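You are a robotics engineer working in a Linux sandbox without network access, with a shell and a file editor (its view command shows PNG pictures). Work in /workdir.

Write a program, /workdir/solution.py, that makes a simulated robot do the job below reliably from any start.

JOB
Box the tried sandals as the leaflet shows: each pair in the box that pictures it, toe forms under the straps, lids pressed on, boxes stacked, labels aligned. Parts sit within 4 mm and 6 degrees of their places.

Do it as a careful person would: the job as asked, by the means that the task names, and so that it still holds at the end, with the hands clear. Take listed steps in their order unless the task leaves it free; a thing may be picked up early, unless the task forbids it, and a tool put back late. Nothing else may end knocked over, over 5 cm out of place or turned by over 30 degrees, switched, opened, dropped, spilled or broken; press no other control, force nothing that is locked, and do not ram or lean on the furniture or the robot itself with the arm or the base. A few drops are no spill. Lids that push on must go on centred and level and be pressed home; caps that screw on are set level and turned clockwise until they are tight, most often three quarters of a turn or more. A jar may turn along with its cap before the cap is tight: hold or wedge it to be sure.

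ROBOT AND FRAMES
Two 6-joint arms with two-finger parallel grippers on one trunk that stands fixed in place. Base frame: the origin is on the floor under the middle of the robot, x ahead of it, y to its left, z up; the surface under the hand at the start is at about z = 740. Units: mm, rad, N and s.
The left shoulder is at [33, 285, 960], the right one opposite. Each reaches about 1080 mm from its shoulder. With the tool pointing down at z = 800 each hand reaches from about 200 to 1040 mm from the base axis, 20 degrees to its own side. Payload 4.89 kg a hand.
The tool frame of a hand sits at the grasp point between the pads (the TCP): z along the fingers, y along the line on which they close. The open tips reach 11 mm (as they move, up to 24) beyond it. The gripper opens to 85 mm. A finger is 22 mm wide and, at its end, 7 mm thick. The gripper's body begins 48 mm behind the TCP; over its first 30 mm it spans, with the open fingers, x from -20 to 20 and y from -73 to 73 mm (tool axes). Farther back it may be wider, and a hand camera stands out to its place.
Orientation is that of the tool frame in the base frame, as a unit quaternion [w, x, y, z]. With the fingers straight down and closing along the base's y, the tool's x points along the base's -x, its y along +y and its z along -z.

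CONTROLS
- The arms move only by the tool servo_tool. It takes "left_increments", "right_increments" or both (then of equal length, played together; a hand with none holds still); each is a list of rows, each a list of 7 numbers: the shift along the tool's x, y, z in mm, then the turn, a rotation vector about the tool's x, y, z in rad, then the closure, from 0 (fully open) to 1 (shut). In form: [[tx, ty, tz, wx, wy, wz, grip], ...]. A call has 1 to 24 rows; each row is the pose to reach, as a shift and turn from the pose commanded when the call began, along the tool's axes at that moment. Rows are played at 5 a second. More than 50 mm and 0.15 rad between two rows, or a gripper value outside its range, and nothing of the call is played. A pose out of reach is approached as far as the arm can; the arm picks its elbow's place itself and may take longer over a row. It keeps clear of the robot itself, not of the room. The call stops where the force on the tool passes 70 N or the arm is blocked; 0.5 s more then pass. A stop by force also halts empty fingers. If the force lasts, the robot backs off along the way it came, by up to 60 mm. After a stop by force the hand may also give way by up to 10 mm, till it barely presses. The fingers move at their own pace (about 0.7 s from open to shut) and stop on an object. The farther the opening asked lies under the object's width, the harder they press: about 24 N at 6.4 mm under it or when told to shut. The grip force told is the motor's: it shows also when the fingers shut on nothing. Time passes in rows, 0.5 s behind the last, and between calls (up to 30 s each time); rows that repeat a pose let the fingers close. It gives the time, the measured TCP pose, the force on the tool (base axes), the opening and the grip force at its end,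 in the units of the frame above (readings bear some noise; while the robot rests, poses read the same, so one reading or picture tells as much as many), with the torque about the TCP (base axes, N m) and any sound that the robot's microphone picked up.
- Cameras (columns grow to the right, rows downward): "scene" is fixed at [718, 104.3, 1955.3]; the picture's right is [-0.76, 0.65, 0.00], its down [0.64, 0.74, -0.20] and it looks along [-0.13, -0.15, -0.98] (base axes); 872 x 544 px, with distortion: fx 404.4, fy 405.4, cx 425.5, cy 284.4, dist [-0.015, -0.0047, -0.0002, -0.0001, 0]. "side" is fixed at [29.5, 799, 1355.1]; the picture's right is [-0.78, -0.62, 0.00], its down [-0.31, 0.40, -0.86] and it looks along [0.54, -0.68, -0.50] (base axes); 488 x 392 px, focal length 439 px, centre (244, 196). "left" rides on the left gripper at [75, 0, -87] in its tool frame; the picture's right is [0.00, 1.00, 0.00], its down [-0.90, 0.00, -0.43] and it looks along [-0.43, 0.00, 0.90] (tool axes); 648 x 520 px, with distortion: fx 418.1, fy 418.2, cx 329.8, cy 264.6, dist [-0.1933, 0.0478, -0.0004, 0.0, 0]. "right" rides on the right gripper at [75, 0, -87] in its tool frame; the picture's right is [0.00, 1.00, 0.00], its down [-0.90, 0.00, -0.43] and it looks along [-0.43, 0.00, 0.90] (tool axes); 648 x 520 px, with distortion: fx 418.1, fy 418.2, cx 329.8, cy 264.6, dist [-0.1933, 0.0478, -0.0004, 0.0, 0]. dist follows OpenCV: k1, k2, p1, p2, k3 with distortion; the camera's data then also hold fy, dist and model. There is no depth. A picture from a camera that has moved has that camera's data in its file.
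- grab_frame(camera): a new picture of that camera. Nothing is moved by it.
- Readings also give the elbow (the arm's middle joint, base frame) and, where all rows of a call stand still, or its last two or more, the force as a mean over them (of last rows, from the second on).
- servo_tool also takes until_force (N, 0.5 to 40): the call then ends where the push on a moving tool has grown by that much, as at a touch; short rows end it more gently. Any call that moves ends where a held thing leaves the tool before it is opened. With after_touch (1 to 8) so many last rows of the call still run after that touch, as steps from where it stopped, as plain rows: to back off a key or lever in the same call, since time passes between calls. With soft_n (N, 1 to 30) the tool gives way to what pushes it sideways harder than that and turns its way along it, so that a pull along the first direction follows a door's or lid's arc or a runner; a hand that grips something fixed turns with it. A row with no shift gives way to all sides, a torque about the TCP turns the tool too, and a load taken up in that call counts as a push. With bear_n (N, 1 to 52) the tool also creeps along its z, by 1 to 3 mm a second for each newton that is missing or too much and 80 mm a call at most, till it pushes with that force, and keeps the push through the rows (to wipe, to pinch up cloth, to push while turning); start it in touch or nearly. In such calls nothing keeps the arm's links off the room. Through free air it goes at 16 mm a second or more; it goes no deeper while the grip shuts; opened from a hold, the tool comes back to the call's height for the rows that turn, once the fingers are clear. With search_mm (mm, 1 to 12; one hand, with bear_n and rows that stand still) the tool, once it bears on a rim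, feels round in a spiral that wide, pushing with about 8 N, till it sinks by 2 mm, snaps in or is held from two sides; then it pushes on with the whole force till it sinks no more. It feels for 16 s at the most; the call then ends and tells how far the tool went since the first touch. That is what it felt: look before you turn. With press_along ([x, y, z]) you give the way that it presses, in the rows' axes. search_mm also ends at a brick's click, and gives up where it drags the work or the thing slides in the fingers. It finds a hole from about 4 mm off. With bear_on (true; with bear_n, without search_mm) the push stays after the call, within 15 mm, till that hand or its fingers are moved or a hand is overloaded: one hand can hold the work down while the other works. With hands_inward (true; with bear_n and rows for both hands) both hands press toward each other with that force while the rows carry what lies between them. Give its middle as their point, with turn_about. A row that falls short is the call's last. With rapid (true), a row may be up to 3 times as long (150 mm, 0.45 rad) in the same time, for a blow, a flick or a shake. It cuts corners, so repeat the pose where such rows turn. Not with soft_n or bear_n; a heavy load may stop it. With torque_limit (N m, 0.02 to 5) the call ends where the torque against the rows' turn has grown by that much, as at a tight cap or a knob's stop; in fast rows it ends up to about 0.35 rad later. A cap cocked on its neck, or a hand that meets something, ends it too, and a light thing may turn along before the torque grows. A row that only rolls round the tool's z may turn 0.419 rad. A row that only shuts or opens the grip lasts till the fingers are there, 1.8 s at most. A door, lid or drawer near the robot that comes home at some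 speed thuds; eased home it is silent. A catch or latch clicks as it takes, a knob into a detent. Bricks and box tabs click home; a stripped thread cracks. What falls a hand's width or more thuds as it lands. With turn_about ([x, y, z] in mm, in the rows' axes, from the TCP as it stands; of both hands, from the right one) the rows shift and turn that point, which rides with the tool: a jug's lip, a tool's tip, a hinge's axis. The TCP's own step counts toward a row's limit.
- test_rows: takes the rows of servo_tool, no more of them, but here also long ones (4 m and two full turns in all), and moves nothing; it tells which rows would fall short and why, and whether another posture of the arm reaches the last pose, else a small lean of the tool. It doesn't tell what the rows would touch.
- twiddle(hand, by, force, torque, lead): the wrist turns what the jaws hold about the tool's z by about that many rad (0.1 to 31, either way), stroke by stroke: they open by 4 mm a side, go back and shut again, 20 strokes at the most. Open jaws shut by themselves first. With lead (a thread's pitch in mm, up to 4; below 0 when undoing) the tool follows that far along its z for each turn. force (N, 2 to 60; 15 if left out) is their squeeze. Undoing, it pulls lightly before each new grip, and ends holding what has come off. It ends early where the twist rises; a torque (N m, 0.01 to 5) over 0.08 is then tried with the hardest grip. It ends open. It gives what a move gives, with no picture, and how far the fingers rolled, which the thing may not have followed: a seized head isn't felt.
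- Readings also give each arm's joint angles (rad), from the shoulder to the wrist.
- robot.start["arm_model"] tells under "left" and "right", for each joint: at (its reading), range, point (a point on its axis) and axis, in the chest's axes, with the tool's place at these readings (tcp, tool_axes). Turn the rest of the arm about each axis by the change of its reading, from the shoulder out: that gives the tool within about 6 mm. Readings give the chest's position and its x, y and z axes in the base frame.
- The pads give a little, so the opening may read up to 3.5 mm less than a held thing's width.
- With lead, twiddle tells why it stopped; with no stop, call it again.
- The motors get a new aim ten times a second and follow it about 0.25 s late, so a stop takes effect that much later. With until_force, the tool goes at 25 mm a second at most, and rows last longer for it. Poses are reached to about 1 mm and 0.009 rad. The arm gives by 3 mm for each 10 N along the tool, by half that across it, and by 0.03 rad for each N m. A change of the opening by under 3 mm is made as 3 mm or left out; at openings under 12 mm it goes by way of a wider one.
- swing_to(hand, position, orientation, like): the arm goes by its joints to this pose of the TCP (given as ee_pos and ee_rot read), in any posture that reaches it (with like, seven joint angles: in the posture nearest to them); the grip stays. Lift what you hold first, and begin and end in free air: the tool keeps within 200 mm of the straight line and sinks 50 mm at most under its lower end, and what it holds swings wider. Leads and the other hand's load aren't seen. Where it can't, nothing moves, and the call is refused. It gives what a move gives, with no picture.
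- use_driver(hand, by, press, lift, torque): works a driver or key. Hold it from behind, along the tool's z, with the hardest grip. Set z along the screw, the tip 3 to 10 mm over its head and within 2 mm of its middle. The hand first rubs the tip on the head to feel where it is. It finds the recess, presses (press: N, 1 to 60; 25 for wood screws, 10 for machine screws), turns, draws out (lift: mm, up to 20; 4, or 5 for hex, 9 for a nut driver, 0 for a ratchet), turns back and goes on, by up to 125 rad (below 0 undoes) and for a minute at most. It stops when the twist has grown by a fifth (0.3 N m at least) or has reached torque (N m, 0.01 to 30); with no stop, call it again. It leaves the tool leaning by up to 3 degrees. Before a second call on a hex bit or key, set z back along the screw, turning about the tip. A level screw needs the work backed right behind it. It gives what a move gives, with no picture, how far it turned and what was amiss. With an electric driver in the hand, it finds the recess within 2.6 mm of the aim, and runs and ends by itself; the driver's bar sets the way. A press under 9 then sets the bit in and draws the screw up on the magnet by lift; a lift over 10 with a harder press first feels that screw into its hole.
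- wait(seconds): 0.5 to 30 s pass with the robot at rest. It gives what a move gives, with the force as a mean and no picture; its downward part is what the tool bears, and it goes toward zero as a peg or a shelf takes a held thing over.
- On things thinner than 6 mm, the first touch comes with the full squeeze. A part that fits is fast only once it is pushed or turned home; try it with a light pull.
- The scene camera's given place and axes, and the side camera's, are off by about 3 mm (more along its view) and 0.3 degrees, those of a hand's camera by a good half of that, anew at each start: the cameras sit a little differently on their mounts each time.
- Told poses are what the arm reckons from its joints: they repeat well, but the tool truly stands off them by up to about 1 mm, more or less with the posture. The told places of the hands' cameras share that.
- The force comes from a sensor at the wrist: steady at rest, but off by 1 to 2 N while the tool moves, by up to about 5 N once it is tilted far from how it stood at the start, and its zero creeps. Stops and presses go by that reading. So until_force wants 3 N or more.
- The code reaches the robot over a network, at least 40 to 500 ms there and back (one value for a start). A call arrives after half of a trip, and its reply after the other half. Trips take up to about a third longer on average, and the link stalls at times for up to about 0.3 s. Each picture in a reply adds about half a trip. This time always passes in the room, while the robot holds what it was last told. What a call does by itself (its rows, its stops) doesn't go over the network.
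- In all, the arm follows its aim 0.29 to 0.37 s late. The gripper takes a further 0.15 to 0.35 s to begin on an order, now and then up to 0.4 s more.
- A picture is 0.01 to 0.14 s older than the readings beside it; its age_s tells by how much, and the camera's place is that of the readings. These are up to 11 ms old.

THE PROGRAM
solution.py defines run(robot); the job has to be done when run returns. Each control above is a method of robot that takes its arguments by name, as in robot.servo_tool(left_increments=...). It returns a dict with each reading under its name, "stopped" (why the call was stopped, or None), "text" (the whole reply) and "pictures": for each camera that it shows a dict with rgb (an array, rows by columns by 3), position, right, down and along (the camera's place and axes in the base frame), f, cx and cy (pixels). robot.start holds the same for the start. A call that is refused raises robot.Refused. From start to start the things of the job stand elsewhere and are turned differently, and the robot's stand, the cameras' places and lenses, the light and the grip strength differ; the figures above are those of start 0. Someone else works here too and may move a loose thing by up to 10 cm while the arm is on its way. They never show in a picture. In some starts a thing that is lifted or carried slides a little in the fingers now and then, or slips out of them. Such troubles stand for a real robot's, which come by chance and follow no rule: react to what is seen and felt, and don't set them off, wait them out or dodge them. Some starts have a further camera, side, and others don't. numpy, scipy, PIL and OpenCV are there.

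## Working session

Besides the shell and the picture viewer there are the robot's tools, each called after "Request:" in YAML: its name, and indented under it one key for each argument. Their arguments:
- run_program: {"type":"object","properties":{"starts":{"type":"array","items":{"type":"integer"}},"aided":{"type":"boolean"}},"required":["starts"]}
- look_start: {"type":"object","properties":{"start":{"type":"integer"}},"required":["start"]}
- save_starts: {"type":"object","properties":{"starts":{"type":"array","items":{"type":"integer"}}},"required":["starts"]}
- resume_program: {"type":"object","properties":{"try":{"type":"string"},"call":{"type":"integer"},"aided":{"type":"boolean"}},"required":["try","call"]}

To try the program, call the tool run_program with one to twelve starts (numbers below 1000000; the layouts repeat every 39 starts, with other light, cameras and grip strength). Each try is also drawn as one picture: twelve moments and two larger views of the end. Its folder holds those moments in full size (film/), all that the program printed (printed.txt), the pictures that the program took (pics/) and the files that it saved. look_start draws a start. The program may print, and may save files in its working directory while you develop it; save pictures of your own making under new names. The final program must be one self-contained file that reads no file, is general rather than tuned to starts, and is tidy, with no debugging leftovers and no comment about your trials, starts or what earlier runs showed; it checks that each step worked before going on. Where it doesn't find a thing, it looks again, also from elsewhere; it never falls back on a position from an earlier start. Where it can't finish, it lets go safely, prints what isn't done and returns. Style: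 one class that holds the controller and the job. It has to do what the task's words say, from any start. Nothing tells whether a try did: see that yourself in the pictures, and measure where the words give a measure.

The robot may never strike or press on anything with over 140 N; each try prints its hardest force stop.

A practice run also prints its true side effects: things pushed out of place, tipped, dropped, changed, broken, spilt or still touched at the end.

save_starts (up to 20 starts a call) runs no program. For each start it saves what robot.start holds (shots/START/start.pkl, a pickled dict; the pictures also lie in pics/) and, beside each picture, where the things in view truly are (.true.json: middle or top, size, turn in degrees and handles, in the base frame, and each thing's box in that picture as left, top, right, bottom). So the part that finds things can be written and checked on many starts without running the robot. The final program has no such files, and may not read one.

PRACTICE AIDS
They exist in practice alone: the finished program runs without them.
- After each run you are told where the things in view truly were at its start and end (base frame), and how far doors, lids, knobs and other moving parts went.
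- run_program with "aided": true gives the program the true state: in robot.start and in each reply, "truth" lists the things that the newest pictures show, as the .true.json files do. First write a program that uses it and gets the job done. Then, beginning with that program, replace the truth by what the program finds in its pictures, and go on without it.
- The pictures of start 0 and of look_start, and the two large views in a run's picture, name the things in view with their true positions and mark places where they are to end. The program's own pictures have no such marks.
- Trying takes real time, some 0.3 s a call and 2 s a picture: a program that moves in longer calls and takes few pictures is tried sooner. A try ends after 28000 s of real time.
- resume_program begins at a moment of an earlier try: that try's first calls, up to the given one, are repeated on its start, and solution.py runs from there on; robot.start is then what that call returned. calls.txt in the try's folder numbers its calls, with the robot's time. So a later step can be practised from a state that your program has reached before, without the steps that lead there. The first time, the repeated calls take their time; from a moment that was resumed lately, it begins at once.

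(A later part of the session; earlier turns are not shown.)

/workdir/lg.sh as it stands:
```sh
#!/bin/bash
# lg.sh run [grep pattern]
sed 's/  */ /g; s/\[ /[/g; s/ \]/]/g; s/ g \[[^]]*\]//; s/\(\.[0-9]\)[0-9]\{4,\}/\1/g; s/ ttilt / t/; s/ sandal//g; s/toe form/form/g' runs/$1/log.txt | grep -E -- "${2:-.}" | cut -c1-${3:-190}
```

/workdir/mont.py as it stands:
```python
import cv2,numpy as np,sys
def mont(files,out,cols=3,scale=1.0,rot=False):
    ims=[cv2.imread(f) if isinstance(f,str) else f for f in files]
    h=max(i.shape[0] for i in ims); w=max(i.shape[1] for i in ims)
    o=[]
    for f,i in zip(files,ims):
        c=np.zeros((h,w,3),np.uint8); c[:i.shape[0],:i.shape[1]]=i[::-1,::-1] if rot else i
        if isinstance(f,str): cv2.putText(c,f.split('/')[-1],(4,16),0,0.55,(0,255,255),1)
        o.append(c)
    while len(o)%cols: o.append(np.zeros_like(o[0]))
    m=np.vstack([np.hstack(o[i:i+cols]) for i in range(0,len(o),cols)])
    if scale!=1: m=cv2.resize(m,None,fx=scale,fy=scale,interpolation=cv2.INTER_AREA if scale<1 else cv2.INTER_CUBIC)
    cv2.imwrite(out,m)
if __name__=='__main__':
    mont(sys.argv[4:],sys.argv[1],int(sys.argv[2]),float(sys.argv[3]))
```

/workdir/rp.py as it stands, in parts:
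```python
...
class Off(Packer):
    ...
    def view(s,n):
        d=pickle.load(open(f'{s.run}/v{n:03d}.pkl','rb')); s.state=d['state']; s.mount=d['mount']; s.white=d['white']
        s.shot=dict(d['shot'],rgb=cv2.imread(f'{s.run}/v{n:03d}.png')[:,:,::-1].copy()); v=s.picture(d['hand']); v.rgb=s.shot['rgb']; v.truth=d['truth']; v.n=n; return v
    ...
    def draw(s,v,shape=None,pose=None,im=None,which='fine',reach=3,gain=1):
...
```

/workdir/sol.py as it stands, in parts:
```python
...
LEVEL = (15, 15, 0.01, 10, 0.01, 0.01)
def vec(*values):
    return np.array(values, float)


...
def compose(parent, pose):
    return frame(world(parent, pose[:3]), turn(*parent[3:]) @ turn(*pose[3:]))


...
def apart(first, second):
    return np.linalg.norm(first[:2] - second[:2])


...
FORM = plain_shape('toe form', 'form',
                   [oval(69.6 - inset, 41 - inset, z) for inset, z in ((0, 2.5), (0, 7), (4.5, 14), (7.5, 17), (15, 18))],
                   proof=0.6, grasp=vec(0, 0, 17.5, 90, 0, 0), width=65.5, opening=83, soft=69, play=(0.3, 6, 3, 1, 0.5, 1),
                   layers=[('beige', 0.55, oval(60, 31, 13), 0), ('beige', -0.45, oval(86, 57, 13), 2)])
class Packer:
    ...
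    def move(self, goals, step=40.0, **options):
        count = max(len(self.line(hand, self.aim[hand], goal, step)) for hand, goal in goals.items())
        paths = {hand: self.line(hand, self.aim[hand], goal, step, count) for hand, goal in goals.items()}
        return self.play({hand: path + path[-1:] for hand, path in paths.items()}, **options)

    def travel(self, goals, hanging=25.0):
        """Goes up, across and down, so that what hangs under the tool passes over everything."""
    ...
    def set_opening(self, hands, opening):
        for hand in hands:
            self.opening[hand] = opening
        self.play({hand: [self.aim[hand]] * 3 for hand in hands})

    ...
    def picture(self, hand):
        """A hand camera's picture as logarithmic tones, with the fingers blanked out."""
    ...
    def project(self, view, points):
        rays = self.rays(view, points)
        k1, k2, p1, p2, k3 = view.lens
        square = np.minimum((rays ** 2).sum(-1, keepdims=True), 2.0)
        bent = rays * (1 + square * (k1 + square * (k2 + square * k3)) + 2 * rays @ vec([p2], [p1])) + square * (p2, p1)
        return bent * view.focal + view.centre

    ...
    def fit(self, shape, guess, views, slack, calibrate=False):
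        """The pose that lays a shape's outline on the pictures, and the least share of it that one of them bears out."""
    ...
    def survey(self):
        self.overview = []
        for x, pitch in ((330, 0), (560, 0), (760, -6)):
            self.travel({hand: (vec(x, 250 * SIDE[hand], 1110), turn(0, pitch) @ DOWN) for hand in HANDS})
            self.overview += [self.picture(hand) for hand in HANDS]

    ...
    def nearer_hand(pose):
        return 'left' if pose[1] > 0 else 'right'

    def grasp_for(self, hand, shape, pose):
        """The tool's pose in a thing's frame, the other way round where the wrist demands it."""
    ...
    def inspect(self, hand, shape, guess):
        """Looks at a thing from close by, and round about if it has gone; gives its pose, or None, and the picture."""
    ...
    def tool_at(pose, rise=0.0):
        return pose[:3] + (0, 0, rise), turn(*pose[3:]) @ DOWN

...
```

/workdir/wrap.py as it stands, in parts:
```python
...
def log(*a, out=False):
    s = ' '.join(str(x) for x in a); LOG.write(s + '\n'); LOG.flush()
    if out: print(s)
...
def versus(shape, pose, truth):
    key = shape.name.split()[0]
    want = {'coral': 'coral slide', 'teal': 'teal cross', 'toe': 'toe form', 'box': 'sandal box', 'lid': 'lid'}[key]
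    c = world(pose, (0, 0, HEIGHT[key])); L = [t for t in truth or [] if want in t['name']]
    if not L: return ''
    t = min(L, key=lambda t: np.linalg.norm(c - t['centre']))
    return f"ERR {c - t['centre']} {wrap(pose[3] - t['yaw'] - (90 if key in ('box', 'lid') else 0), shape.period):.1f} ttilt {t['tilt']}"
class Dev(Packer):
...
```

```bash
cd /workdir && ./lg.sh 024_start7 | awk '/insert_form/{f=1} f' | head -90; cat runs/024_start7/printed.txt | head; ls runs/024_start7 | grep -v '^v'
```

```text
 > insert_form c88 t205 (coral left)
 > install c88 t205 (form, coral left, [-58. 1.6 15.4 0. 0. 0.], (7, 2.4, 4))
 > find c88 t205 (form, None, [484.6 149.1 768.4 -1. -0. -0.], None)
 fit form [36] -> [735. 383.6 748.8 6. -2.4 -0.3] q 1.00 ERR [-0.4 -1.4 -0.3] 0.0 t0
 fit form [36] -> [734.9 383.6 749. 5.6 -0. -0.] q 1.00 ERR [-0.1 -1.4 -0.] -0.4 t0
 < find (left, [734.9 383.6 749. 5.6 -0. -0.], v36)
 fit coral left [37] -> [540.7 145.6 752.9 -1. -0.2 -0.5] q 0.75 ERR [-0.4 -0.2 -0.1] -0.0 t0
 fit coral left [37] -> [540.8 145.7 753. -1. -0. -0.] q 0.75 ERR [-0.2 -0.3 -0.] 0.0 t0
 > pick c93 t217 (left, form, [734.9 383.6 749. 5.6 -0. -0.], v36, 748.9)
 fit form [36, 38] -> [734.4 383.8 750.7 5.8 0. -2.] q 0.85 ERR [-0.6 -0.9 1.7] -0.2 t0
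 fit form [36, 38] -> [734.1 384.7 749. 6. 0. -0.] q 0.25 ERR [-0.9 -0.3 0.] -0.0 t0
 > load_offset c98 t229 ()
 fit form [39] -> [734.4 383.6 750.2 6.3 0. -2.] q 0.84 ERR [-0.7 -1.1 1.2] 0.3 t0
 < load_offset [-0.1 -0.2 -0.5 0.5 -0.1 0.1]
 < pick w 65.3 [-2.1 0.2 5.2] grasp [-0.1 0.4 18.4 90.3 -0.2 -0.2]
 > set_down c99 t229 ([482.9 148.3 768.4 -1. -0. -0.])
 > load_offset c100 t234 ()
 fit form [40] -> [482.5 142.4 876.4 -0.9 0.3 0.3] q 0.45 ERR [-0.4 -6.7 6.4] 0.1 t2
 < load_offset [0. -0. 0. -0. 0. 0.]
 > load_offset c103 t241 ()
 fit form [41] -> [483.6 147.5 778.5 -0.7 -0.5 0.1] q 0.80 ERR [-0.5 -1.5 2.5] 0.3 t2
 < load_offset [-0. -0.7 1.4 -0. 0. 0.2]
 > find c107 t246 (form, [482.9 148.3 768.4 -1. -0. -0.], [482.9 148.3 768.4 -1. -0. -0.], left)
 fit form [42] -> [483.4 147.7 766. 0.8 -9. 0.2] q 0.70 ERR [-2. -1.4 -2.1] 1.8 t2
 fit form [42] -> [483.8 148.1 768.4 -1. 0. -0.] q 0.73 ERR [-0.2 -0.9 0.4] -0.0 t2
 < find (left, [483.8 148.1 768.4 -1. 0. -0.], v42)
 fit coral left [43] -> [541.4 145.6 752.6 -0.9 0.4 -0.4] q 0.60 ERR [0.6 -0.3 -0.4] 0.1 t0
 fit coral left [43] -> [541.2 145.6 753. -1. 0. -0.] q 0.60 ERR [0.2 -0.4 -0.] 0.0 t0
 < install (left, [483.8 148.1 768.4 -1. 0. -0.])
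 > form_in_sandal c113 t262 (left, coral left, [-57.4 1.5 15.4 -0.1 -0. 0.])
 fit coral left [44] -> [541.4 145.5 752.8 -1.1 0.2 0.6] q 0.52 ERR [0.5 -0.8 -0.2] -0.1 t0
 fit coral left [44] -> [541.4 145.4 753. -1.1 0. 0.] q 0.54 ERR [0.4 -0.6 -0.] -0.1 t0
 fit form [44] -> [483.4 148.9 768.3 -1.3 1.3 -0.] q 0.87 ERR [-0.4 -0.1 0.3] -0.3 t2
 < form_in_sandal [-58.1 2.4 15.3 -0.2 1.3 -0.]
 > push c115 t267 (left, coral left, (-100.0, 2.3), (-58.0, 1.6))
 > form_in_sandal c119 t282 (left, coral left, [-16.1 1.6 15.3 -0.2 1.3 -0.])
 fit coral left [45] -> [541.6 145.5 752.7 -1.1 0.1 0.] q 0.59 ERR [0.6 -0.5 -0.3] -0.1 t0
 fit coral left [45] -> [541.6 145.5 753. -1.1 0. 0.] q 0.60 ERR [0.6 -0.5 -0.] -0.1 t0
 fit form [45] -> [525.7 146.4 766.9 -4.8 2.8 -0.2] q 0.71 ERR [0.1 0.4 -0.1] 0.2 t2
 < form_in_sandal [-15.9 0.7 13.9 -3.7 2.8 -0.2]
 > push c121 t287 (left, coral left, (-57.9, 0.6), (-25.0, 1.6))
 > form_in_sandal c125 t301 (left, coral left, [17. 1.6 13.9 -3.7 2.8 -0.2])
 fit coral left [46] -> [541.6 145.4 752.8 -1.1 -0. -0.1] q 0.71 ERR [-0.4 -0.6 -0.2] -0.1 t0
 fit coral left [46] -> [541.5 145.4 753. -1.1 0. 0.] q 0.71 ERR [-0.5 -0.6 -0.] -0.1 t0
 fit form [46] -> [558.2 145. 765.8 -4.8 1.6 0.] q 0.39 ERR [-0.5 0. 0.8] 0.2 t1
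 < form_in_sandal [16.7 -0.1 12.8 -3.7 1.6 0.]
 > push c127 t306 (left, coral left, (-25.3, -0.0), (-18.0, 0.6))
 > form_in_sandal c131 t318 (left, coral left, [24. 0.6 12.8 -3.7 1.6 0.])
 fit coral left [47] -> [541.4 145.5 752.5 -1.1 -0. 0.1] q 0.74 ERR [-0.6 -0.6 -0.5] -0.1 t0
 fit coral left [47] -> [541.3 145.5 753. -1. 0. 0.] q 0.74 ERR [-0.7 -0.5 -0.] -0.0 t0
 fit form [47] -> [565.6 144.6 765.6 -4.7 1.2 0.] q 0.35 ERR [-0.2 -0.4 0.6] 0.3 t1
 < form_in_sandal [24.3 -0.4 12.6 -3.7 1.2 0.]
 > insert_form c133 t323 (coral right)
 > install c133 t323 (form, coral right, [-58. -1.6 15.4 0. 0. 0.], (7, 2.4, 4))
 > find c133 t323 (form, None, [598.4 61.4 768.4 -179.5 -0. -0.], None)
 fit form [48] -> [733. 382. 749. 10. 0. 0.] q 0.00 ERR [-109. -34. 0.] -81.0 t0
 fit form [48] -> [733. 382. 749. 10. 0. 0.] q 0.00 ERR [-109. -34. 0.] -81.0 t0
 fit form [48] -> [841.8 414.9 750.5 90.9 0.4 -1.] q 0.97 ERR [-0.4 -1. 1.5] -0.1 t0
 fit form [48] -> [842.4 414.9 749. 91.3 0. -0.] q 0.97 ERR [0.4 -1.1 0.] 0.3 t0
 < find (left, [842.4 414.9 749. 91.3 0. -0.], v48)
 fit coral right [49] -> [540.6 59.6 753.2 -179.5 -0. -1.1] q 0.65 ERR [-0.4 -0.9 0.2] -0.5 t0
 fit coral right [49] -> [540.6 59.4 753. -179.5 -0. -0.] q 0.65 ERR [-0.4 -0.6 -0.] -0.5 t0
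 > pick c137 t333 (left, form, [842.4 414.9 749. 91.3 0. -0.], v48, 749.0)
 fit form [48, 50] -> [841.6 415.5 750.3 92.4 -2.7 -0.5] q 0.95 ERR [-0.4 -0.9 1.3] 1.4 t0
 fit form [48, 50] -> [842.2 415.5 749. 91.2 -0. -0.] q 0.91 ERR [0.2 -0.5 0.] 0.2 t0
 > load_offset c142 t346 ()
 fit form [51] -> [841.8 415.5 749.6 91.4 0. -0.1] q 0.83 ERR [-0.2 -0.5 0.6] 0.4 t1
 < load_offset [0.1 0.4 0.6 0.2 0. -0.1]
 < pick w 63.9 [-0.7 0.6 5.3] grasp [-0.4 -0.2 19.2 -90. 0.1 -0.1]
 > set_down c143 t346 ([598.6 61.4 768.4 -179.5 -0. -0.])
 > load_offset c144 t352 ()
 fit form [52] -> [598.6 67.8 876.7 0.7 0.2 -0.4] q 0.49 ERR [-0.4 5.9 6.7] 0.7 t1
 < load_offset [-0. 0. 0. -0. -0. -0.]
 > load_offset c147 t358 ()
 fit form [53] -> [598.9 62.4 779.7 0.5 -0.2 -0.3] q 0.85 ERR [-0.2 0.5 1.7] 0.5 t1
 < load_offset [0. 0.8 1.2 -0.3 -0.1 -0.2]
 > find c151 t363 (form, [598.6 61.4 768.4 -179.5 -0. -0.], [598.6 61.4 768.4 -179.5 -0. -0.], left)
 fit form [54] -> [599.1 61.4 768.6 -176.9 17.5 2.4] q 0.80 ERR [-2.6 -0.4 0.1] 3.1 t1
 fit form [54] -> [599.1 61.6 768.4 -179.7 0. 0.] q 0.51 ERR [0.1 -0.4 0.4] 0.3 t1
 < find (left, [599.1 61.4 768.6 -176.9 17.5 2.4], v54)
 fit coral right [55] -> [540. 59.4 753.2 -179.3 0.8 -0.9] q 0.45 ERR [-1.4 -1. 0.2] -0.3 t0
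 fit coral right [55] -> [540.6 59.2 753. -179.5 0. -0.] q 0.45 ERR [-0.4 -0.8 -0.] -0.5 t0
 > pick c155 t369 (left, form, [599.1 61.4 768.6 -176.9 17.5 2.4], v54, 768.5)
 fit form [54, 56] -> [600. 60.6 767.5 -173.1 22.4 6.8] q 0.54 ERR [-2.5 -0.7 -1.2] 6.9 t1
 fit form [54, 56] -> [599. 61.7 768.6 -179.2 -0. 0.] q 0.45 ERR [0. -0.3 0.6] 0.8 t1
 !short 158 left [575.6 65.1 824.9] [574.2 64.5 826.9] [-2.5 0.4 4.3]
 !stop 159 stopped in row 4 (left hand): the force on the tool changed by as much as was asked; the commanded pose now lies on the row's line, as far along as th ('l', [577.3, 64.3, 822.9], 
 EXC in pick c159 v56: something is in the way to the form
 > recover c159 t375 ()
 > find c161 t380 (form, [599.1 61.4 768.6 -176.9 17.5 2.4], [598.5 61.3 768.4 -179.5 0. -0.], left)
   EXC in pick c159 v56: something is in the way to the toe form
   EXC in form_in_sandal c167 v59: the coral right sandal has moved
, *a, **k)
             ~~~~~^^^^^^^^^^^^
  File "solution.py", line 680, in form_in_sandal
    raise RuntimeError(f'the {sandal.shape.name} has moved')
RuntimeError: the coral right sandal has moved

calls 167 pictures 59 time 390 cpu 19
calls.txt
film
film.png
log.txt
pics
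printed.txt
solution.py
```

View /workdir/runs/024_start7/film.png

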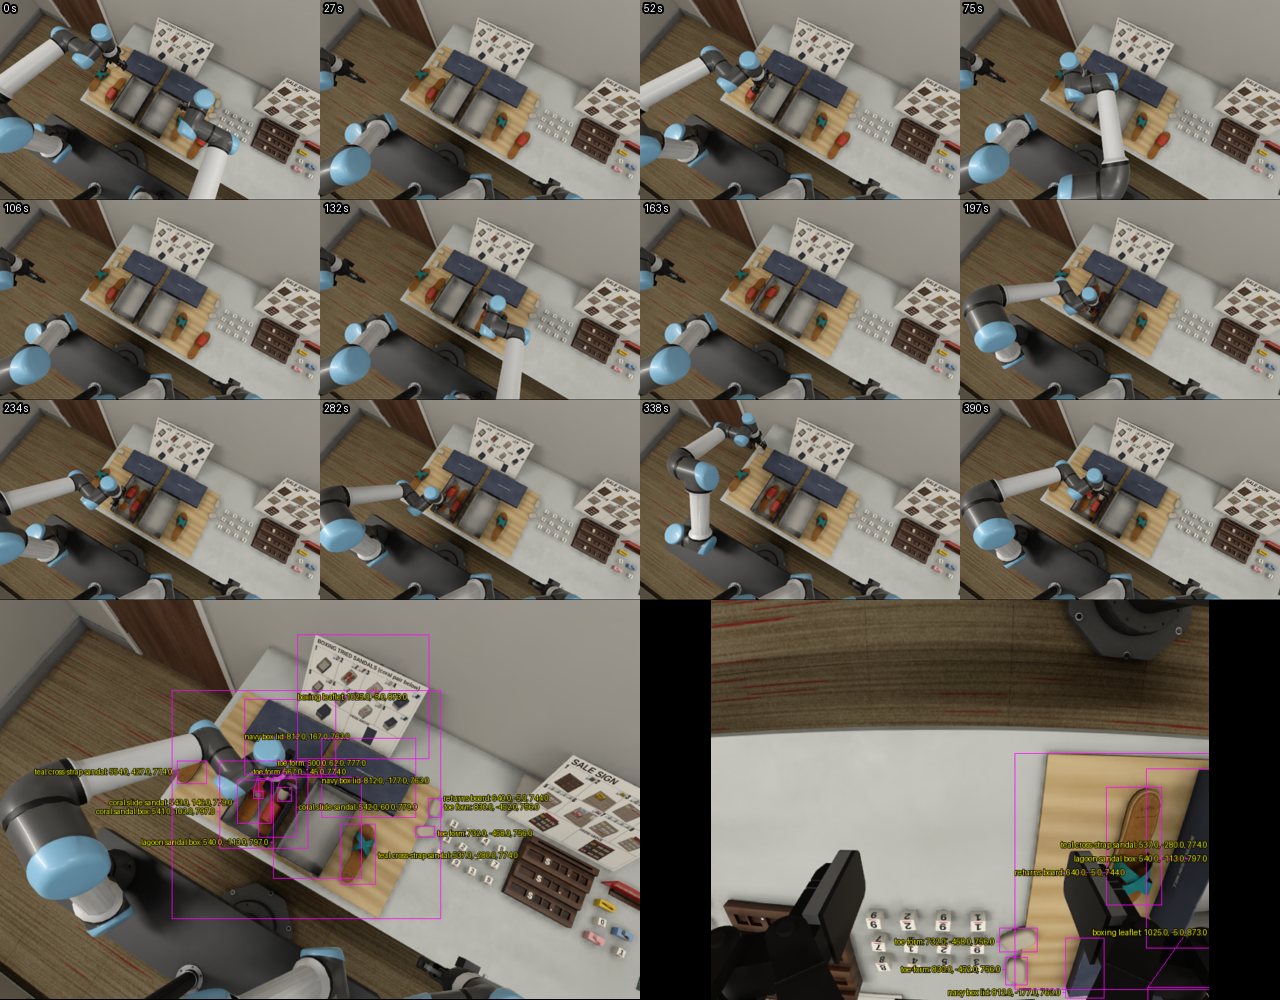

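```bash
cd /workdir; sed -n '95,100p;139,146p' runs/024_start7/calls.txt | cut -c1-400; cat > tmp/x.py <<'E'
from rp import *
o=Off('024_start7')
ims=[]
for n in (50,51,53,54,57,59,44,45,47):
    v=o.view(n); ims.append(o.draw(v)); print(n,o.state[v.hand+'_width'],[ (k,t[k]) for t in v.truth if 'toe' in t['name'] for k in t if k not in('name','centre','yaw','tilt','foot_top_z')])
mont(ims,'tmp/m.png',3,.9)
E
python - < tmp/x.py
```

```text
95 221.4 s grab_frame
96 222.9 s servo_tool
97 225.9 s servo_tool
98 228.7 s servo_tool
99 228.8 s grab_frame
100 234.1 s servo_tool
139 338.2 s grab_frame
140 339.7 s servo_tool
141 342.8 s servo_tool
142 345.6 s servo_tool
143 345.8 s grab_frame
144 351.6 s servo_tool
145 351.8 s grab_frame
146 353.2 s servo_tool
50 84.7 [('size', [70.0, 40.0, 18.0]), ('size', [70.0, 40.0, 18.0]), ('size', [70.0, 40.0, 18.0]), ('size', [70.0, 40.0, 18.0])]
51 63.9 [('size', [70.0, 40.0, 18.0]), ('size', [70.0, 40.0, 18.0]), ('size', [70.0, 40.0, 18.0]), ('size', [70.0, 40.0, 18.0])]
53 63.6 [('size', [70.0, 40.0, 18.0]), ('size', [70.0, 40.0, 18.0]), ('size', [70.0, 40.0, 18.0]), ('size', [70.0, 40.0, 18.0])]
54 83.0 [('size', [70.0, 40.0, 18.0]), ('size', [70.0, 40.0, 18.0]), ('size', [70.0, 40.0, 18.0]), ('size', [70.0, 40.0, 18.0])]
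57 83.0 [('size', [70.0, 40.0, 18.0]), ('size', [70.0, 40.0, 18.0]), ('size', [70.0, 40.0, 18.0]), ('size', [70.0, 40.0, 18.0])]
59 83.0 [('size', [70.0, 40.0, 18.0]), ('size', [70.0, 40.0, 18.0]), ('size', [70.0, 40.0, 18.0]), ('size', [70.0, 40.0, 18.0])]
44 83.3 [('size', [70.0, 40.0, 18.0]), ('size', [70.0, 40.0, 18.0]), ('size', [70.0, 40.0, 18.0]), ('size', [70.0, 40.0, 18.0])]
45 85.3 [('size', [70.0, 40.0, 18.0]), ('size', [70.0, 40.0, 18.0]), ('size', [70.0, 40.0, 18.0]), ('size', [70.0, 40.0, 18.0])]
47 84.7 [('size', [70.0, 40.0, 18.0]), ('size', [70.0, 40.0, 18.0]), ('size', [70.0, 40.0, 18.0]), ('size', [70.0, 40.0, 18.0])]
```

View /workdir/tmp/m.png

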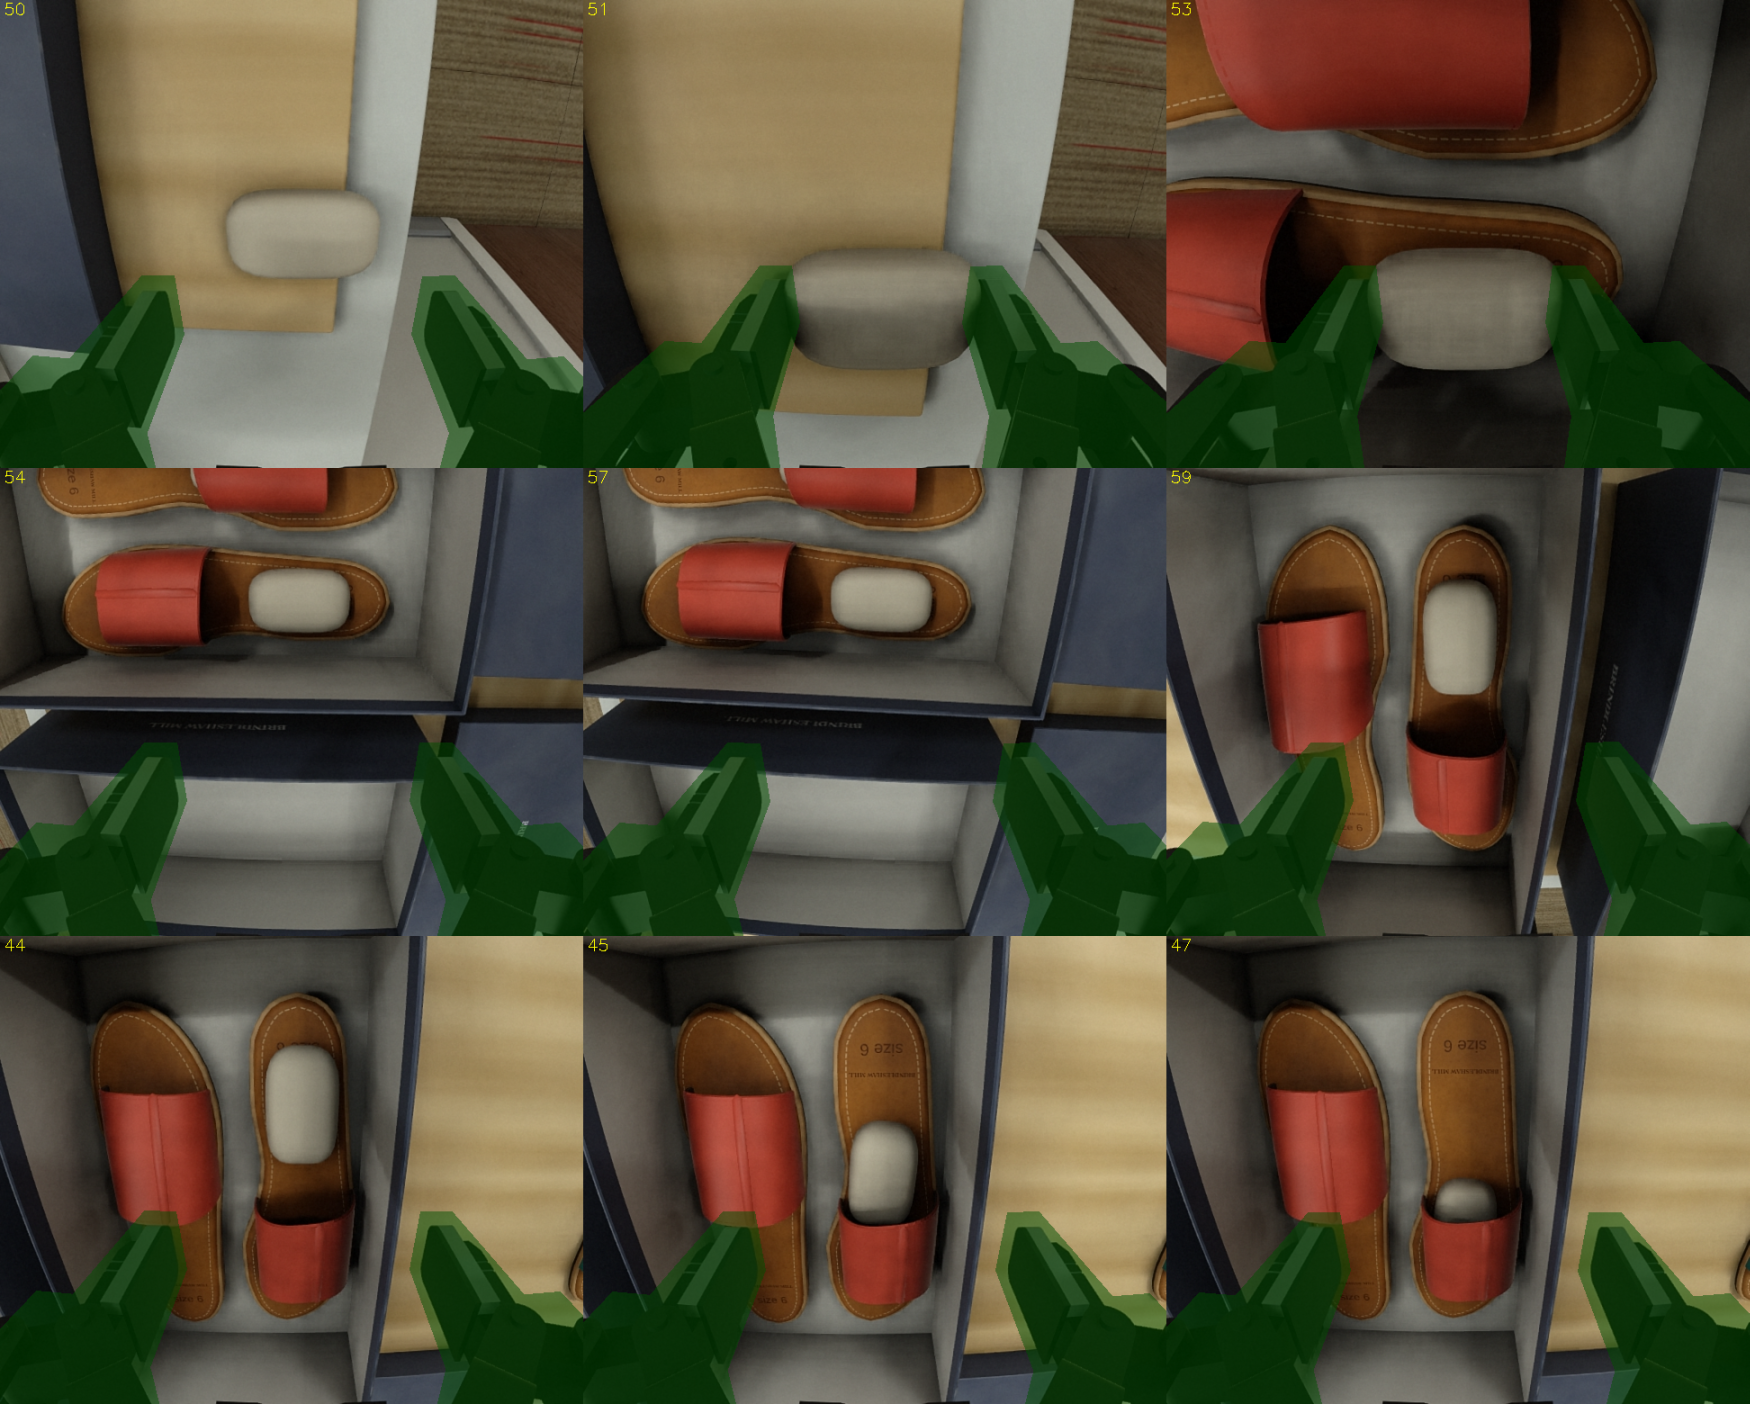

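```bash
cd /workdir && cat > exp1.py <<'E'

def run(robot):
    d = Dev(robot)
    d.survey()
    T = [t for v in d.overview for t in v.truth]
    forms = {tuple(t['centre']): t for t in T if 'toe form' in t['name']}
    forms = sorted(forms.values(), key=lambda t: t['tilt'])
    for t, seq in zip(forms, ([68, 67, 66, 65, 64, 63, 62, 61, 60], [66, 64], [65, 62], [66, 65])):
        g = vec(*t['centre'][:2], 749, t['yaw'], 0, 0); hand = d.nearer_hand(g)
        pose, view = d.inspect(hand, FORM, g)
        tool = compose(pose, d.grasp_for(hand, FORM, pose))
        d.opening[hand] = 83
        d.travel({hand: d.tool_at(tool, 45)})
        d.move({hand: d.tool_at(tool)}, step=5, until_force=6)
        log('form', t, pose, out=True)
        for x in seq:
            d.set_opening([hand], x)
            w, f = d.state[hand + '_width'], d.state[hand + '_gripper_force']
            try:
                d.move({hand: d.tool_at(tool, 15)}, step=5)
                tr = d.picture(hand).truth; z = min((q for q in tr if 'toe form' in q['name']), key=lambda q: apart(vec(*q['centre']), g))
                log('  ', x, w, f, '|', d.state[hand + '_width'], d.state[hand + '_gripper_force'], z['centre'], z['yaw'], z['tilt'], out=True)
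            except RuntimeError as e: log('  ', x, w, f, str(e)[:80], out=True)
            d.move({hand: d.tool_at(tool)}, step=5, until_force=6)
            d.set_opening([hand], 83)
        d.move({hand: d.tool_at(tool, 45)})
E
cat sol.py wrap.py exp1.py > solution.py
```

```text
(no output)
```

Request:
run_program:
  starts: [7,33]
  aided: true

```text
start 7: the program crashed; ended at 28 s after 15 calls; force stops 0; side effects: toe form is still touched; picture: runs/025_start7/film.png
truly, at the start (base frame, mm): coral slide sandal middle [493.0, -461.0, 773.0], turned -10.0 degrees; toe form middle [735.0, 385.0, 758.0], turned -174.0 degrees; coral slide sandal middle [537.0, 270.0, 775.0], turned 177.0 degrees; toe form middle [732.0, -458.0, 756.0], turned -56.0 degrees; lagoon sandal box middle [540.0, -113.0, 797.0], turned -90.0 degrees; teal cross-strap sandal middle [554.0, 427.0, 774.0], turned -4.0 degrees; toe form middle [842.0, 416.0, 758.0], turned -89.0 degrees; teal cross-strap sandal middle [537.0, -280.0, 774.0], turned 3.0 degrees; toe form middle [830.0, -452.0, 756.0], turned 6.0 degrees; navy box lid middle [812.0, 167.0, 763.0], turned 180.0 degrees; navy box lid middle [812.0, -177.0, 763.0], turned 180.0 degrees; coral sandal box middle [540.0, 103.0, 797.0], turned -90.0 degrees; returns board middle [640.0, -5.0, 744.0], turned -90.0 degrees; number one cube middle [680.0, -534.0, 754.0], turned -88.0 degrees; number nine cube middle [742.0, -534.0, 754.0], turned -89.0 degrees; number nine cube middle [680.0, -596.0, 754.0], turned -94.0 degrees
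truly, at the end (base frame, mm): coral slide sandal middle [493.0, -461.0, 773.0], turned -10.0 degrees; toe form middle [734.0, 385.0, 758.0], turned -174.0 degrees; coral slide sandal middle [537.0, 270.0, 775.0], turned 177.0 degrees; toe form middle [732.0, -458.0, 756.0], turned -56.0 degrees; lagoon sandal box middle [540.0, -113.0, 797.0], turned -90.0 degrees; teal cross-strap sandal middle [554.0, 427.0, 774.0], turned -4.0 degrees; toe form middle [842.0, 416.0, 758.0], turned -89.0 degrees; teal cross-strap sandal middle [537.0, -280.0, 774.0], turned 3.0 degrees; toe form middle [830.0, -452.0, 756.0], turned 6.0 degrees; navy box lid middle [812.0, 167.0, 763.0], turned 180.0 degrees; navy box lid middle [812.0, -177.0, 763.0], turned 180.0 degrees; sign pole middle [830.0, 400.0, 583.0], turned 90.0 degrees; short post middle [775.0, 400.0, 517.0], turned 90.0 degrees; display ticket middle [611.0, 397.0, 503.0], turned -90.0 degrees; display sign middle [913.0, 295.0, 507.0], turned -90.0 degrees; coral sandal box middle [540.0, 103.0, 797.0], turned -90.0 degrees
form {'name': 'toe form', 'centre': [735.0, 385.0, 758.0], 'size': [70.0, 40.0, 18.0], 'yaw': -174.0, 'tilt': 0, 'foot_top_z': [749.0, 768.0]} [ 733.6  383.7  749.  -174.3    0.     0. ]
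Traceback (most recent call last):
  File "solution.py", line 938, in run
    d.set_opening([hand], x)
    ~~~~~~~~~~~~~^^^^^^^^^^^
  File "solution.py", line 270, in set_opening
    self.play({hand: [self.aim[hand]] * 3 for hand in hands})
    ~~~~~~~~~^^^^^^^^^^^^^^^^^^^^^^^^^^^^^^^^^^^^^^^^^^^^^^^^
  File "solution.py", line 895, in play
    r = super().play(paths, **o)
  File "solution.py", line 240, in play
    self.servo({hand: [self.row(hand, point - self.aim[hand][0],
    ~~~~~~~~~~^^^^^^^^^^^^^^^^^^^^^^^^^^^^^^^^^^^^^^^^^^^^^^^^^^
  File "solution.py", line 892, in servo
    super().servo(rows, **o)
    ~~~~~~~~~~~~~^^^^^^^^^^^
  File "solution.py", line 232, in servo
    raise RuntimeError(self.state['stopped'])
RuntimeError: stopped in row 3 (left hand): the held thing left the tool; the commanded pose is now the measured one

start 33: the program crashed; ended at 25 s after 15 calls; force stops 0; side effects: toe form is still touched; picture: runs/025_start33/film.png
truly, at the start (base frame, mm): coral slide sandal middle [360.0, -457.0, 774.0], turned -151.0 degrees; toe form middle [581.0, 417.0, 758.0], turned -69.0 degrees; coral slide sandal middle [437.0, 270.0, 775.0], turned 177.0 degrees; toe form middle [549.0, -450.0, 757.0], turned -48.0 degrees; lagoon sandal box middle [440.0, -113.0, 797.0], turned -90.0 degrees; teal cross-strap sandal middle [413.0, 380.0, 774.0], turned -177.0 degrees; toe form middle [797.0, 402.0, 758.0], turned 178.0 degrees; teal cross-strap sandal middle [437.0, -280.0, 774.0], turned 3.0 degrees; toe form middle [785.0, -455.0, 756.0], turned 82.0 degrees; navy box lid middle [712.0, 167.0, 763.0], turned 180.0 degrees; navy box lid middle [712.0, -177.0, 763.0], turned 180.0 degrees; coral sandal box middle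 [440.0, 103.0, 797.0], turned -90.0 degrees; returns board middle [540.0, -5.0, 744.0], turned -90.0 degrees; number one cube middle [580.0, -534.0, 754.0], turned -88.0 degrees; number nine cube middle [642.0, -534.0, 754.0], turned -89.0 degrees; number three cube middle [704.0, -534.0, 754.0], turned -92.0 degrees
truly, at the end (base frame, mm): coral slide sandal middle [360.0, -457.0, 774.0], turned -151.0 degrees; toe form middle [580.0, 420.0, 758.0], turned -70.0 degrees; coral slide sandal middle [437.0, 270.0, 775.0], turned 177.0 degrees; toe form middle [549.0, -450.0, 757.0], turned -48.0 degrees; lagoon sandal box middle [440.0, -113.0, 797.0], turned -90.0 degrees; teal cross-strap sandal middle [413.0, 380.0, 774.0], turned -177.0 degrees; toe form middle [797.0, 402.0, 758.0], turned 178.0 degrees; teal cross-strap sandal middle [437.0, -280.0, 774.0], turned 3.0 degrees; toe form middle [785.0, -455.0, 756.0], turned 82.0 degrees; navy box lid middle [712.0, 167.0, 763.0], turned 180.0 degrees; navy box lid middle [712.0, -177.0, 763.0], turned 180.0 degrees; toe stop middle [620.0, 400.0, 509.0], turned 90.0 degrees; sign pole middle [730.0, 400.0, 583.0], turned 90.0 degrees; short post middle [675.0, 400.0, 517.0], turned 90.0 degrees; shoe rest middle [624.0, 315.0, 511.0], turned -180.0 degrees; coral sandal box middle [440.0, 103.0, 797.0], turned -90.0 degrees
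form {'name': 'toe form', 'centre': [581.0, 417.0, 758.0], 'size': [70.0, 40.0, 18.0], 'yaw': -69.0, 'tilt': 0, 'foot_top_z': [749.0, 768.0]} [578.5 419.1 749.  -69.2   0.   -0. ]
Traceback (most recent call last):
  File "solution.py", line 938, in run
    d.set_opening([hand], x)
    ~~~~~~~~~~~~~^^^^^^^^^^^
  File "solution.py", line 270, in set_opening
    self.play({hand: [self.aim[hand]] * 3 for hand in hands})
    ~~~~~~~~~^^^^^^^^^^^^^^^^^^^^^^^^^^^^^^^^^^^^^^^^^^^^^^^^
  File "solution.py", line 895, in play
    r = super().play(paths, **o)
  File "solution.py", line 240, in play
    self.servo({hand: [self.row(hand, point - self.aim[hand][0],
    ~~~~~~~~~~^^^^^^^^^^^^^^^^^^^^^^^^^^^^^^^^^^^^^^^^^^^^^^^^^^
  File "solution.py", line 892, in servo
    super().servo(rows, **o)
    ~~~~~~~~~~~~~^^^^^^^^^^^
  File "solution.py", line 232, in servo
    raise RuntimeError(self.state['stopped'])
RuntimeError: stopped in row 3 (left hand): the held thing left the tool; the commanded pose is now the measured one
```

```bash
cd /workdir && python - <<'E'
s=open('exp1.py').read()
s=s.replace("def run(robot):\n    d = Dev(robot)","def run(robot):\n    try: exp(robot)\n    except Exception: log(traceback.format_exc()[-300:], out=True)\ndef so(d, hand, x):\n    try: d.set_opening([hand], x)\n    except RuntimeError: log('     left', out=True); d.set_opening([hand], x)\ndef exp(robot):\n    d = Dev(robot)")
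s=s.replace("            d.set_opening([hand], x)\n            w","            so(d, hand, x)\n            w").replace("d.set_opening([hand], 83)","so(d, hand, 83)").replace("[68, 67, 66, 65, 64, 63, 62, 61, 60]","[67, 66, 65, 64, 63, 62, 61, 60]").replace("log('form', t, pose,","log('form', t['tilt'], pose,")
open('exp1.py','w').write(s)
E
cat sol.py wrap.py exp1.py > solution.py
```

```text
(no output)
```

Request:
run_program:
  starts: [7]
  aided: true

```text
start 7: the program ran to its end; ended at 176 s after 101 calls; force stops 0; side effects: none; picture: runs/026_start7/film.png
truly, at the start (base frame, mm): coral slide sandal middle [493.0, -461.0, 773.0], turned -10.0 degrees; toe form middle [735.0, 385.0, 758.0], turned -174.0 degrees; coral slide sandal middle [537.0, 270.0, 775.0], turned 177.0 degrees; toe form middle [732.0, -458.0, 756.0], turned -56.0 degrees; lagoon sandal box middle [540.0, -113.0, 797.0], turned -90.0 degrees; teal cross-strap sandal middle [554.0, 427.0, 774.0], turned -4.0 degrees; toe form middle [842.0, 416.0, 758.0], turned -89.0 degrees; teal cross-strap sandal middle [537.0, -280.0, 774.0], turned 3.0 degrees; toe form middle [830.0, -452.0, 756.0], turned 6.0 degrees; navy box lid middle [812.0, 167.0, 763.0], turned 180.0 degrees; navy box lid middle [812.0, -177.0, 763.0], turned 180.0 degrees; coral sandal box middle [540.0, 103.0, 797.0], turned -90.0 degrees; returns board middle [640.0, -5.0, 744.0], turned -90.0 degrees; number one cube middle [680.0, -534.0, 754.0], turned -88.0 degrees; number nine cube middle [742.0, -534.0, 754.0], turned -89.0 degrees; number nine cube middle [680.0, -596.0, 754.0], turned -94.0 degrees
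truly, at the end (base frame, mm): coral slide sandal middle [493.0, -461.0, 773.0], turned -10.0 degrees; toe form middle [698.0, 346.0, 758.0], turned -171.0 degrees; coral slide sandal middle [537.0, 270.0, 775.0], turned 177.0 degrees; toe form middle [732.0, -459.0, 756.0], turned -58.0 degrees; lagoon sandal box middle [540.0, -113.0, 797.0], turned -90.0 degrees; teal cross-strap sandal middle [554.0, 427.0, 774.0], turned -4.0 degrees; toe form middle [842.0, 417.0, 758.0], turned -89.0 degrees; teal cross-strap sandal middle [537.0, -280.0, 774.0], turned 3.0 degrees; toe form middle [831.0, -452.0, 756.0], turned 5.0 degrees; navy box lid middle [812.0, 167.0, 763.0], turned -180.0 degrees; navy box lid middle [812.0, -177.0, 763.0], turned -180.0 degrees; number three cube middle [804.0, -534.0, 754.0], turned -92.0 degrees; number nine cube middle [742.0, -534.0, 754.0], turned -89.0 degrees; number five cube middle [804.0, -596.0, 754.0], turned -85.0 degrees; number two cube middle [742.0, -596.0, 754.0], turned -98.0 degrees; number one cube middle [680.0, -534.0, 754.0], turned -88.0 degrees
form 0 [ 733.6  383.6  749.  -174.3    0.     0. ]
   67 67.3 0.0 | 67.3 0.1 [698.0, 346.0, 758.0] -171.0 0
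   66 66.3 0.3 | 66.3 0.0 [698.0, 346.0, 758.0] -171.0 0
   65 65.3 0.1 | 65.3 0.1 [698.0, 346.0, 758.0] -171.0 0
   64 64.3 0.0 | 64.3 0.1 [698.0, 346.0, 758.0] -171.0 0
   63 63.2 0.2 | 63.2 0.1 [698.0, 346.0, 758.0] -171.0 0
   62 62.6 0.8 | 62.6 0.0 [698.0, 346.0, 758.0] -171.0 0
   61 61.5 0.0 | 61.5 0.1 [698.0, 346.0, 758.0] -171.0 0
   60 59.5 0.0 | 59.5 0.1 [698.0, 346.0, 758.0] -171.0 0
form 0 [841.4 416.2 749.  -89.    0.   -0. ]
   66 68.7 7.5 | 68.7 7.4 [842.0, 417.0, 773.0] -89.0 1
   64 68.0 14.5 | 68.0 13.7 [843.0, 417.0, 773.0] -89.0 1
form 12 [ 735.1 -454.1  743.5  -58.2    0.2   -0. ]
   65 68.3 11.0 | 68.0 9.6 [732.0, -459.0, 766.0] -57.0 10
   62 67.3 17.3 | 67.3 17.1 [732.0, -459.0, 766.0] -57.0 11
form 22 [ 831.7 -451.1  745.1    5.9   -2.     7.3]
   66 68.3 18.2 | 68.7 8.6 [832.0, -452.0, 769.0] 6.0 22
   65 68.3 11.2 | 68.3 10.7 [832.0, -452.0, 768.0] 5.0 22
```

```bash
cd /workdir && ./lg.sh 024_start7 | tail -32 | head -12; cat > tmp/x.py <<'E'
from rp import *
o=Off('024_start7')
ims=[]
for n,g in ((54,[599.1,61.7,768.2,180,2,0]),(59,[599.1,61.7,768.2,180,2,0]),(42,[484,148.8,768.2,-1,2,0]),(47,[565.6,144.6,765.6,-4.7,1.2,0])):
    v=o.view(n); p,q=o.fit(FORM,vec(*g),[v],LEVEL); print(n,p,q,versus(FORM,p,v.truth)); im=o.draw(v,FORM,p,gain=1.5)
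    c=o.project(v,vec(*g[:3])[None]+(0,0,9))[0].astype(int); r=80
    x0,y0=max(c[0]-r,0),max(c[1]-r,0); 
    w=(v.tone-o.white[v.hand])@vec(.5,-1,0); w=cv2.cvtColor(np.clip(np.nan_to_num(w)*250+40,0,255).astype(np.uint8),cv2.COLOR_GRAY2BGR)
    ims+=[cv2.resize(a[y0:y0+2*r,x0:x0+2*r],(480,480),interpolation=cv2.INTER_CUBIC) for a in (im,w)]
mont(ims,'tmp/m.png',4,1)
E
python - < tmp/x.py
```

```text
Traceback (most recent call last):
 File "solution.py", line 919, in run
 try: d.work()
 ~~~~~~^^
 File "solution.py", line 841, in work
 self.fill(coral, 'coral')
 ~~~~~~~~~^^^^^^^^^^^^^^^^
 File "solution.py", line 905, in f
 try: r = inner(s, *a, **k)
 ~~~~~^^^^^^^^^^^^
 File "solution.py", line 837, in fill
 self.insert_form(sandal)
54 [ 597.6   61.5  768.1 -179.4    2.     0. ] 0.5970149253731343 ERR [-1.7 -0.5  0.1] 0.6 ttilt 1
59 [ 597.5   61.7  768.1 -179.5    2.     0. ] 0.6666666666666666 ERR [-2.8 -0.3  0.1] -0.5 ttilt 1
42 [483.9 148.1 768.2  -1.5   2.   -0. ] 0.7313432835820896 ERR [ 0.2 -0.9  0.2] -0.5 ttilt 2
47 [565.6 144.2 765.6  -6.2   1.2  -0. ] 0.35 ERR [-0.2 -0.8  0.6] -1.2 ttilt 1
```

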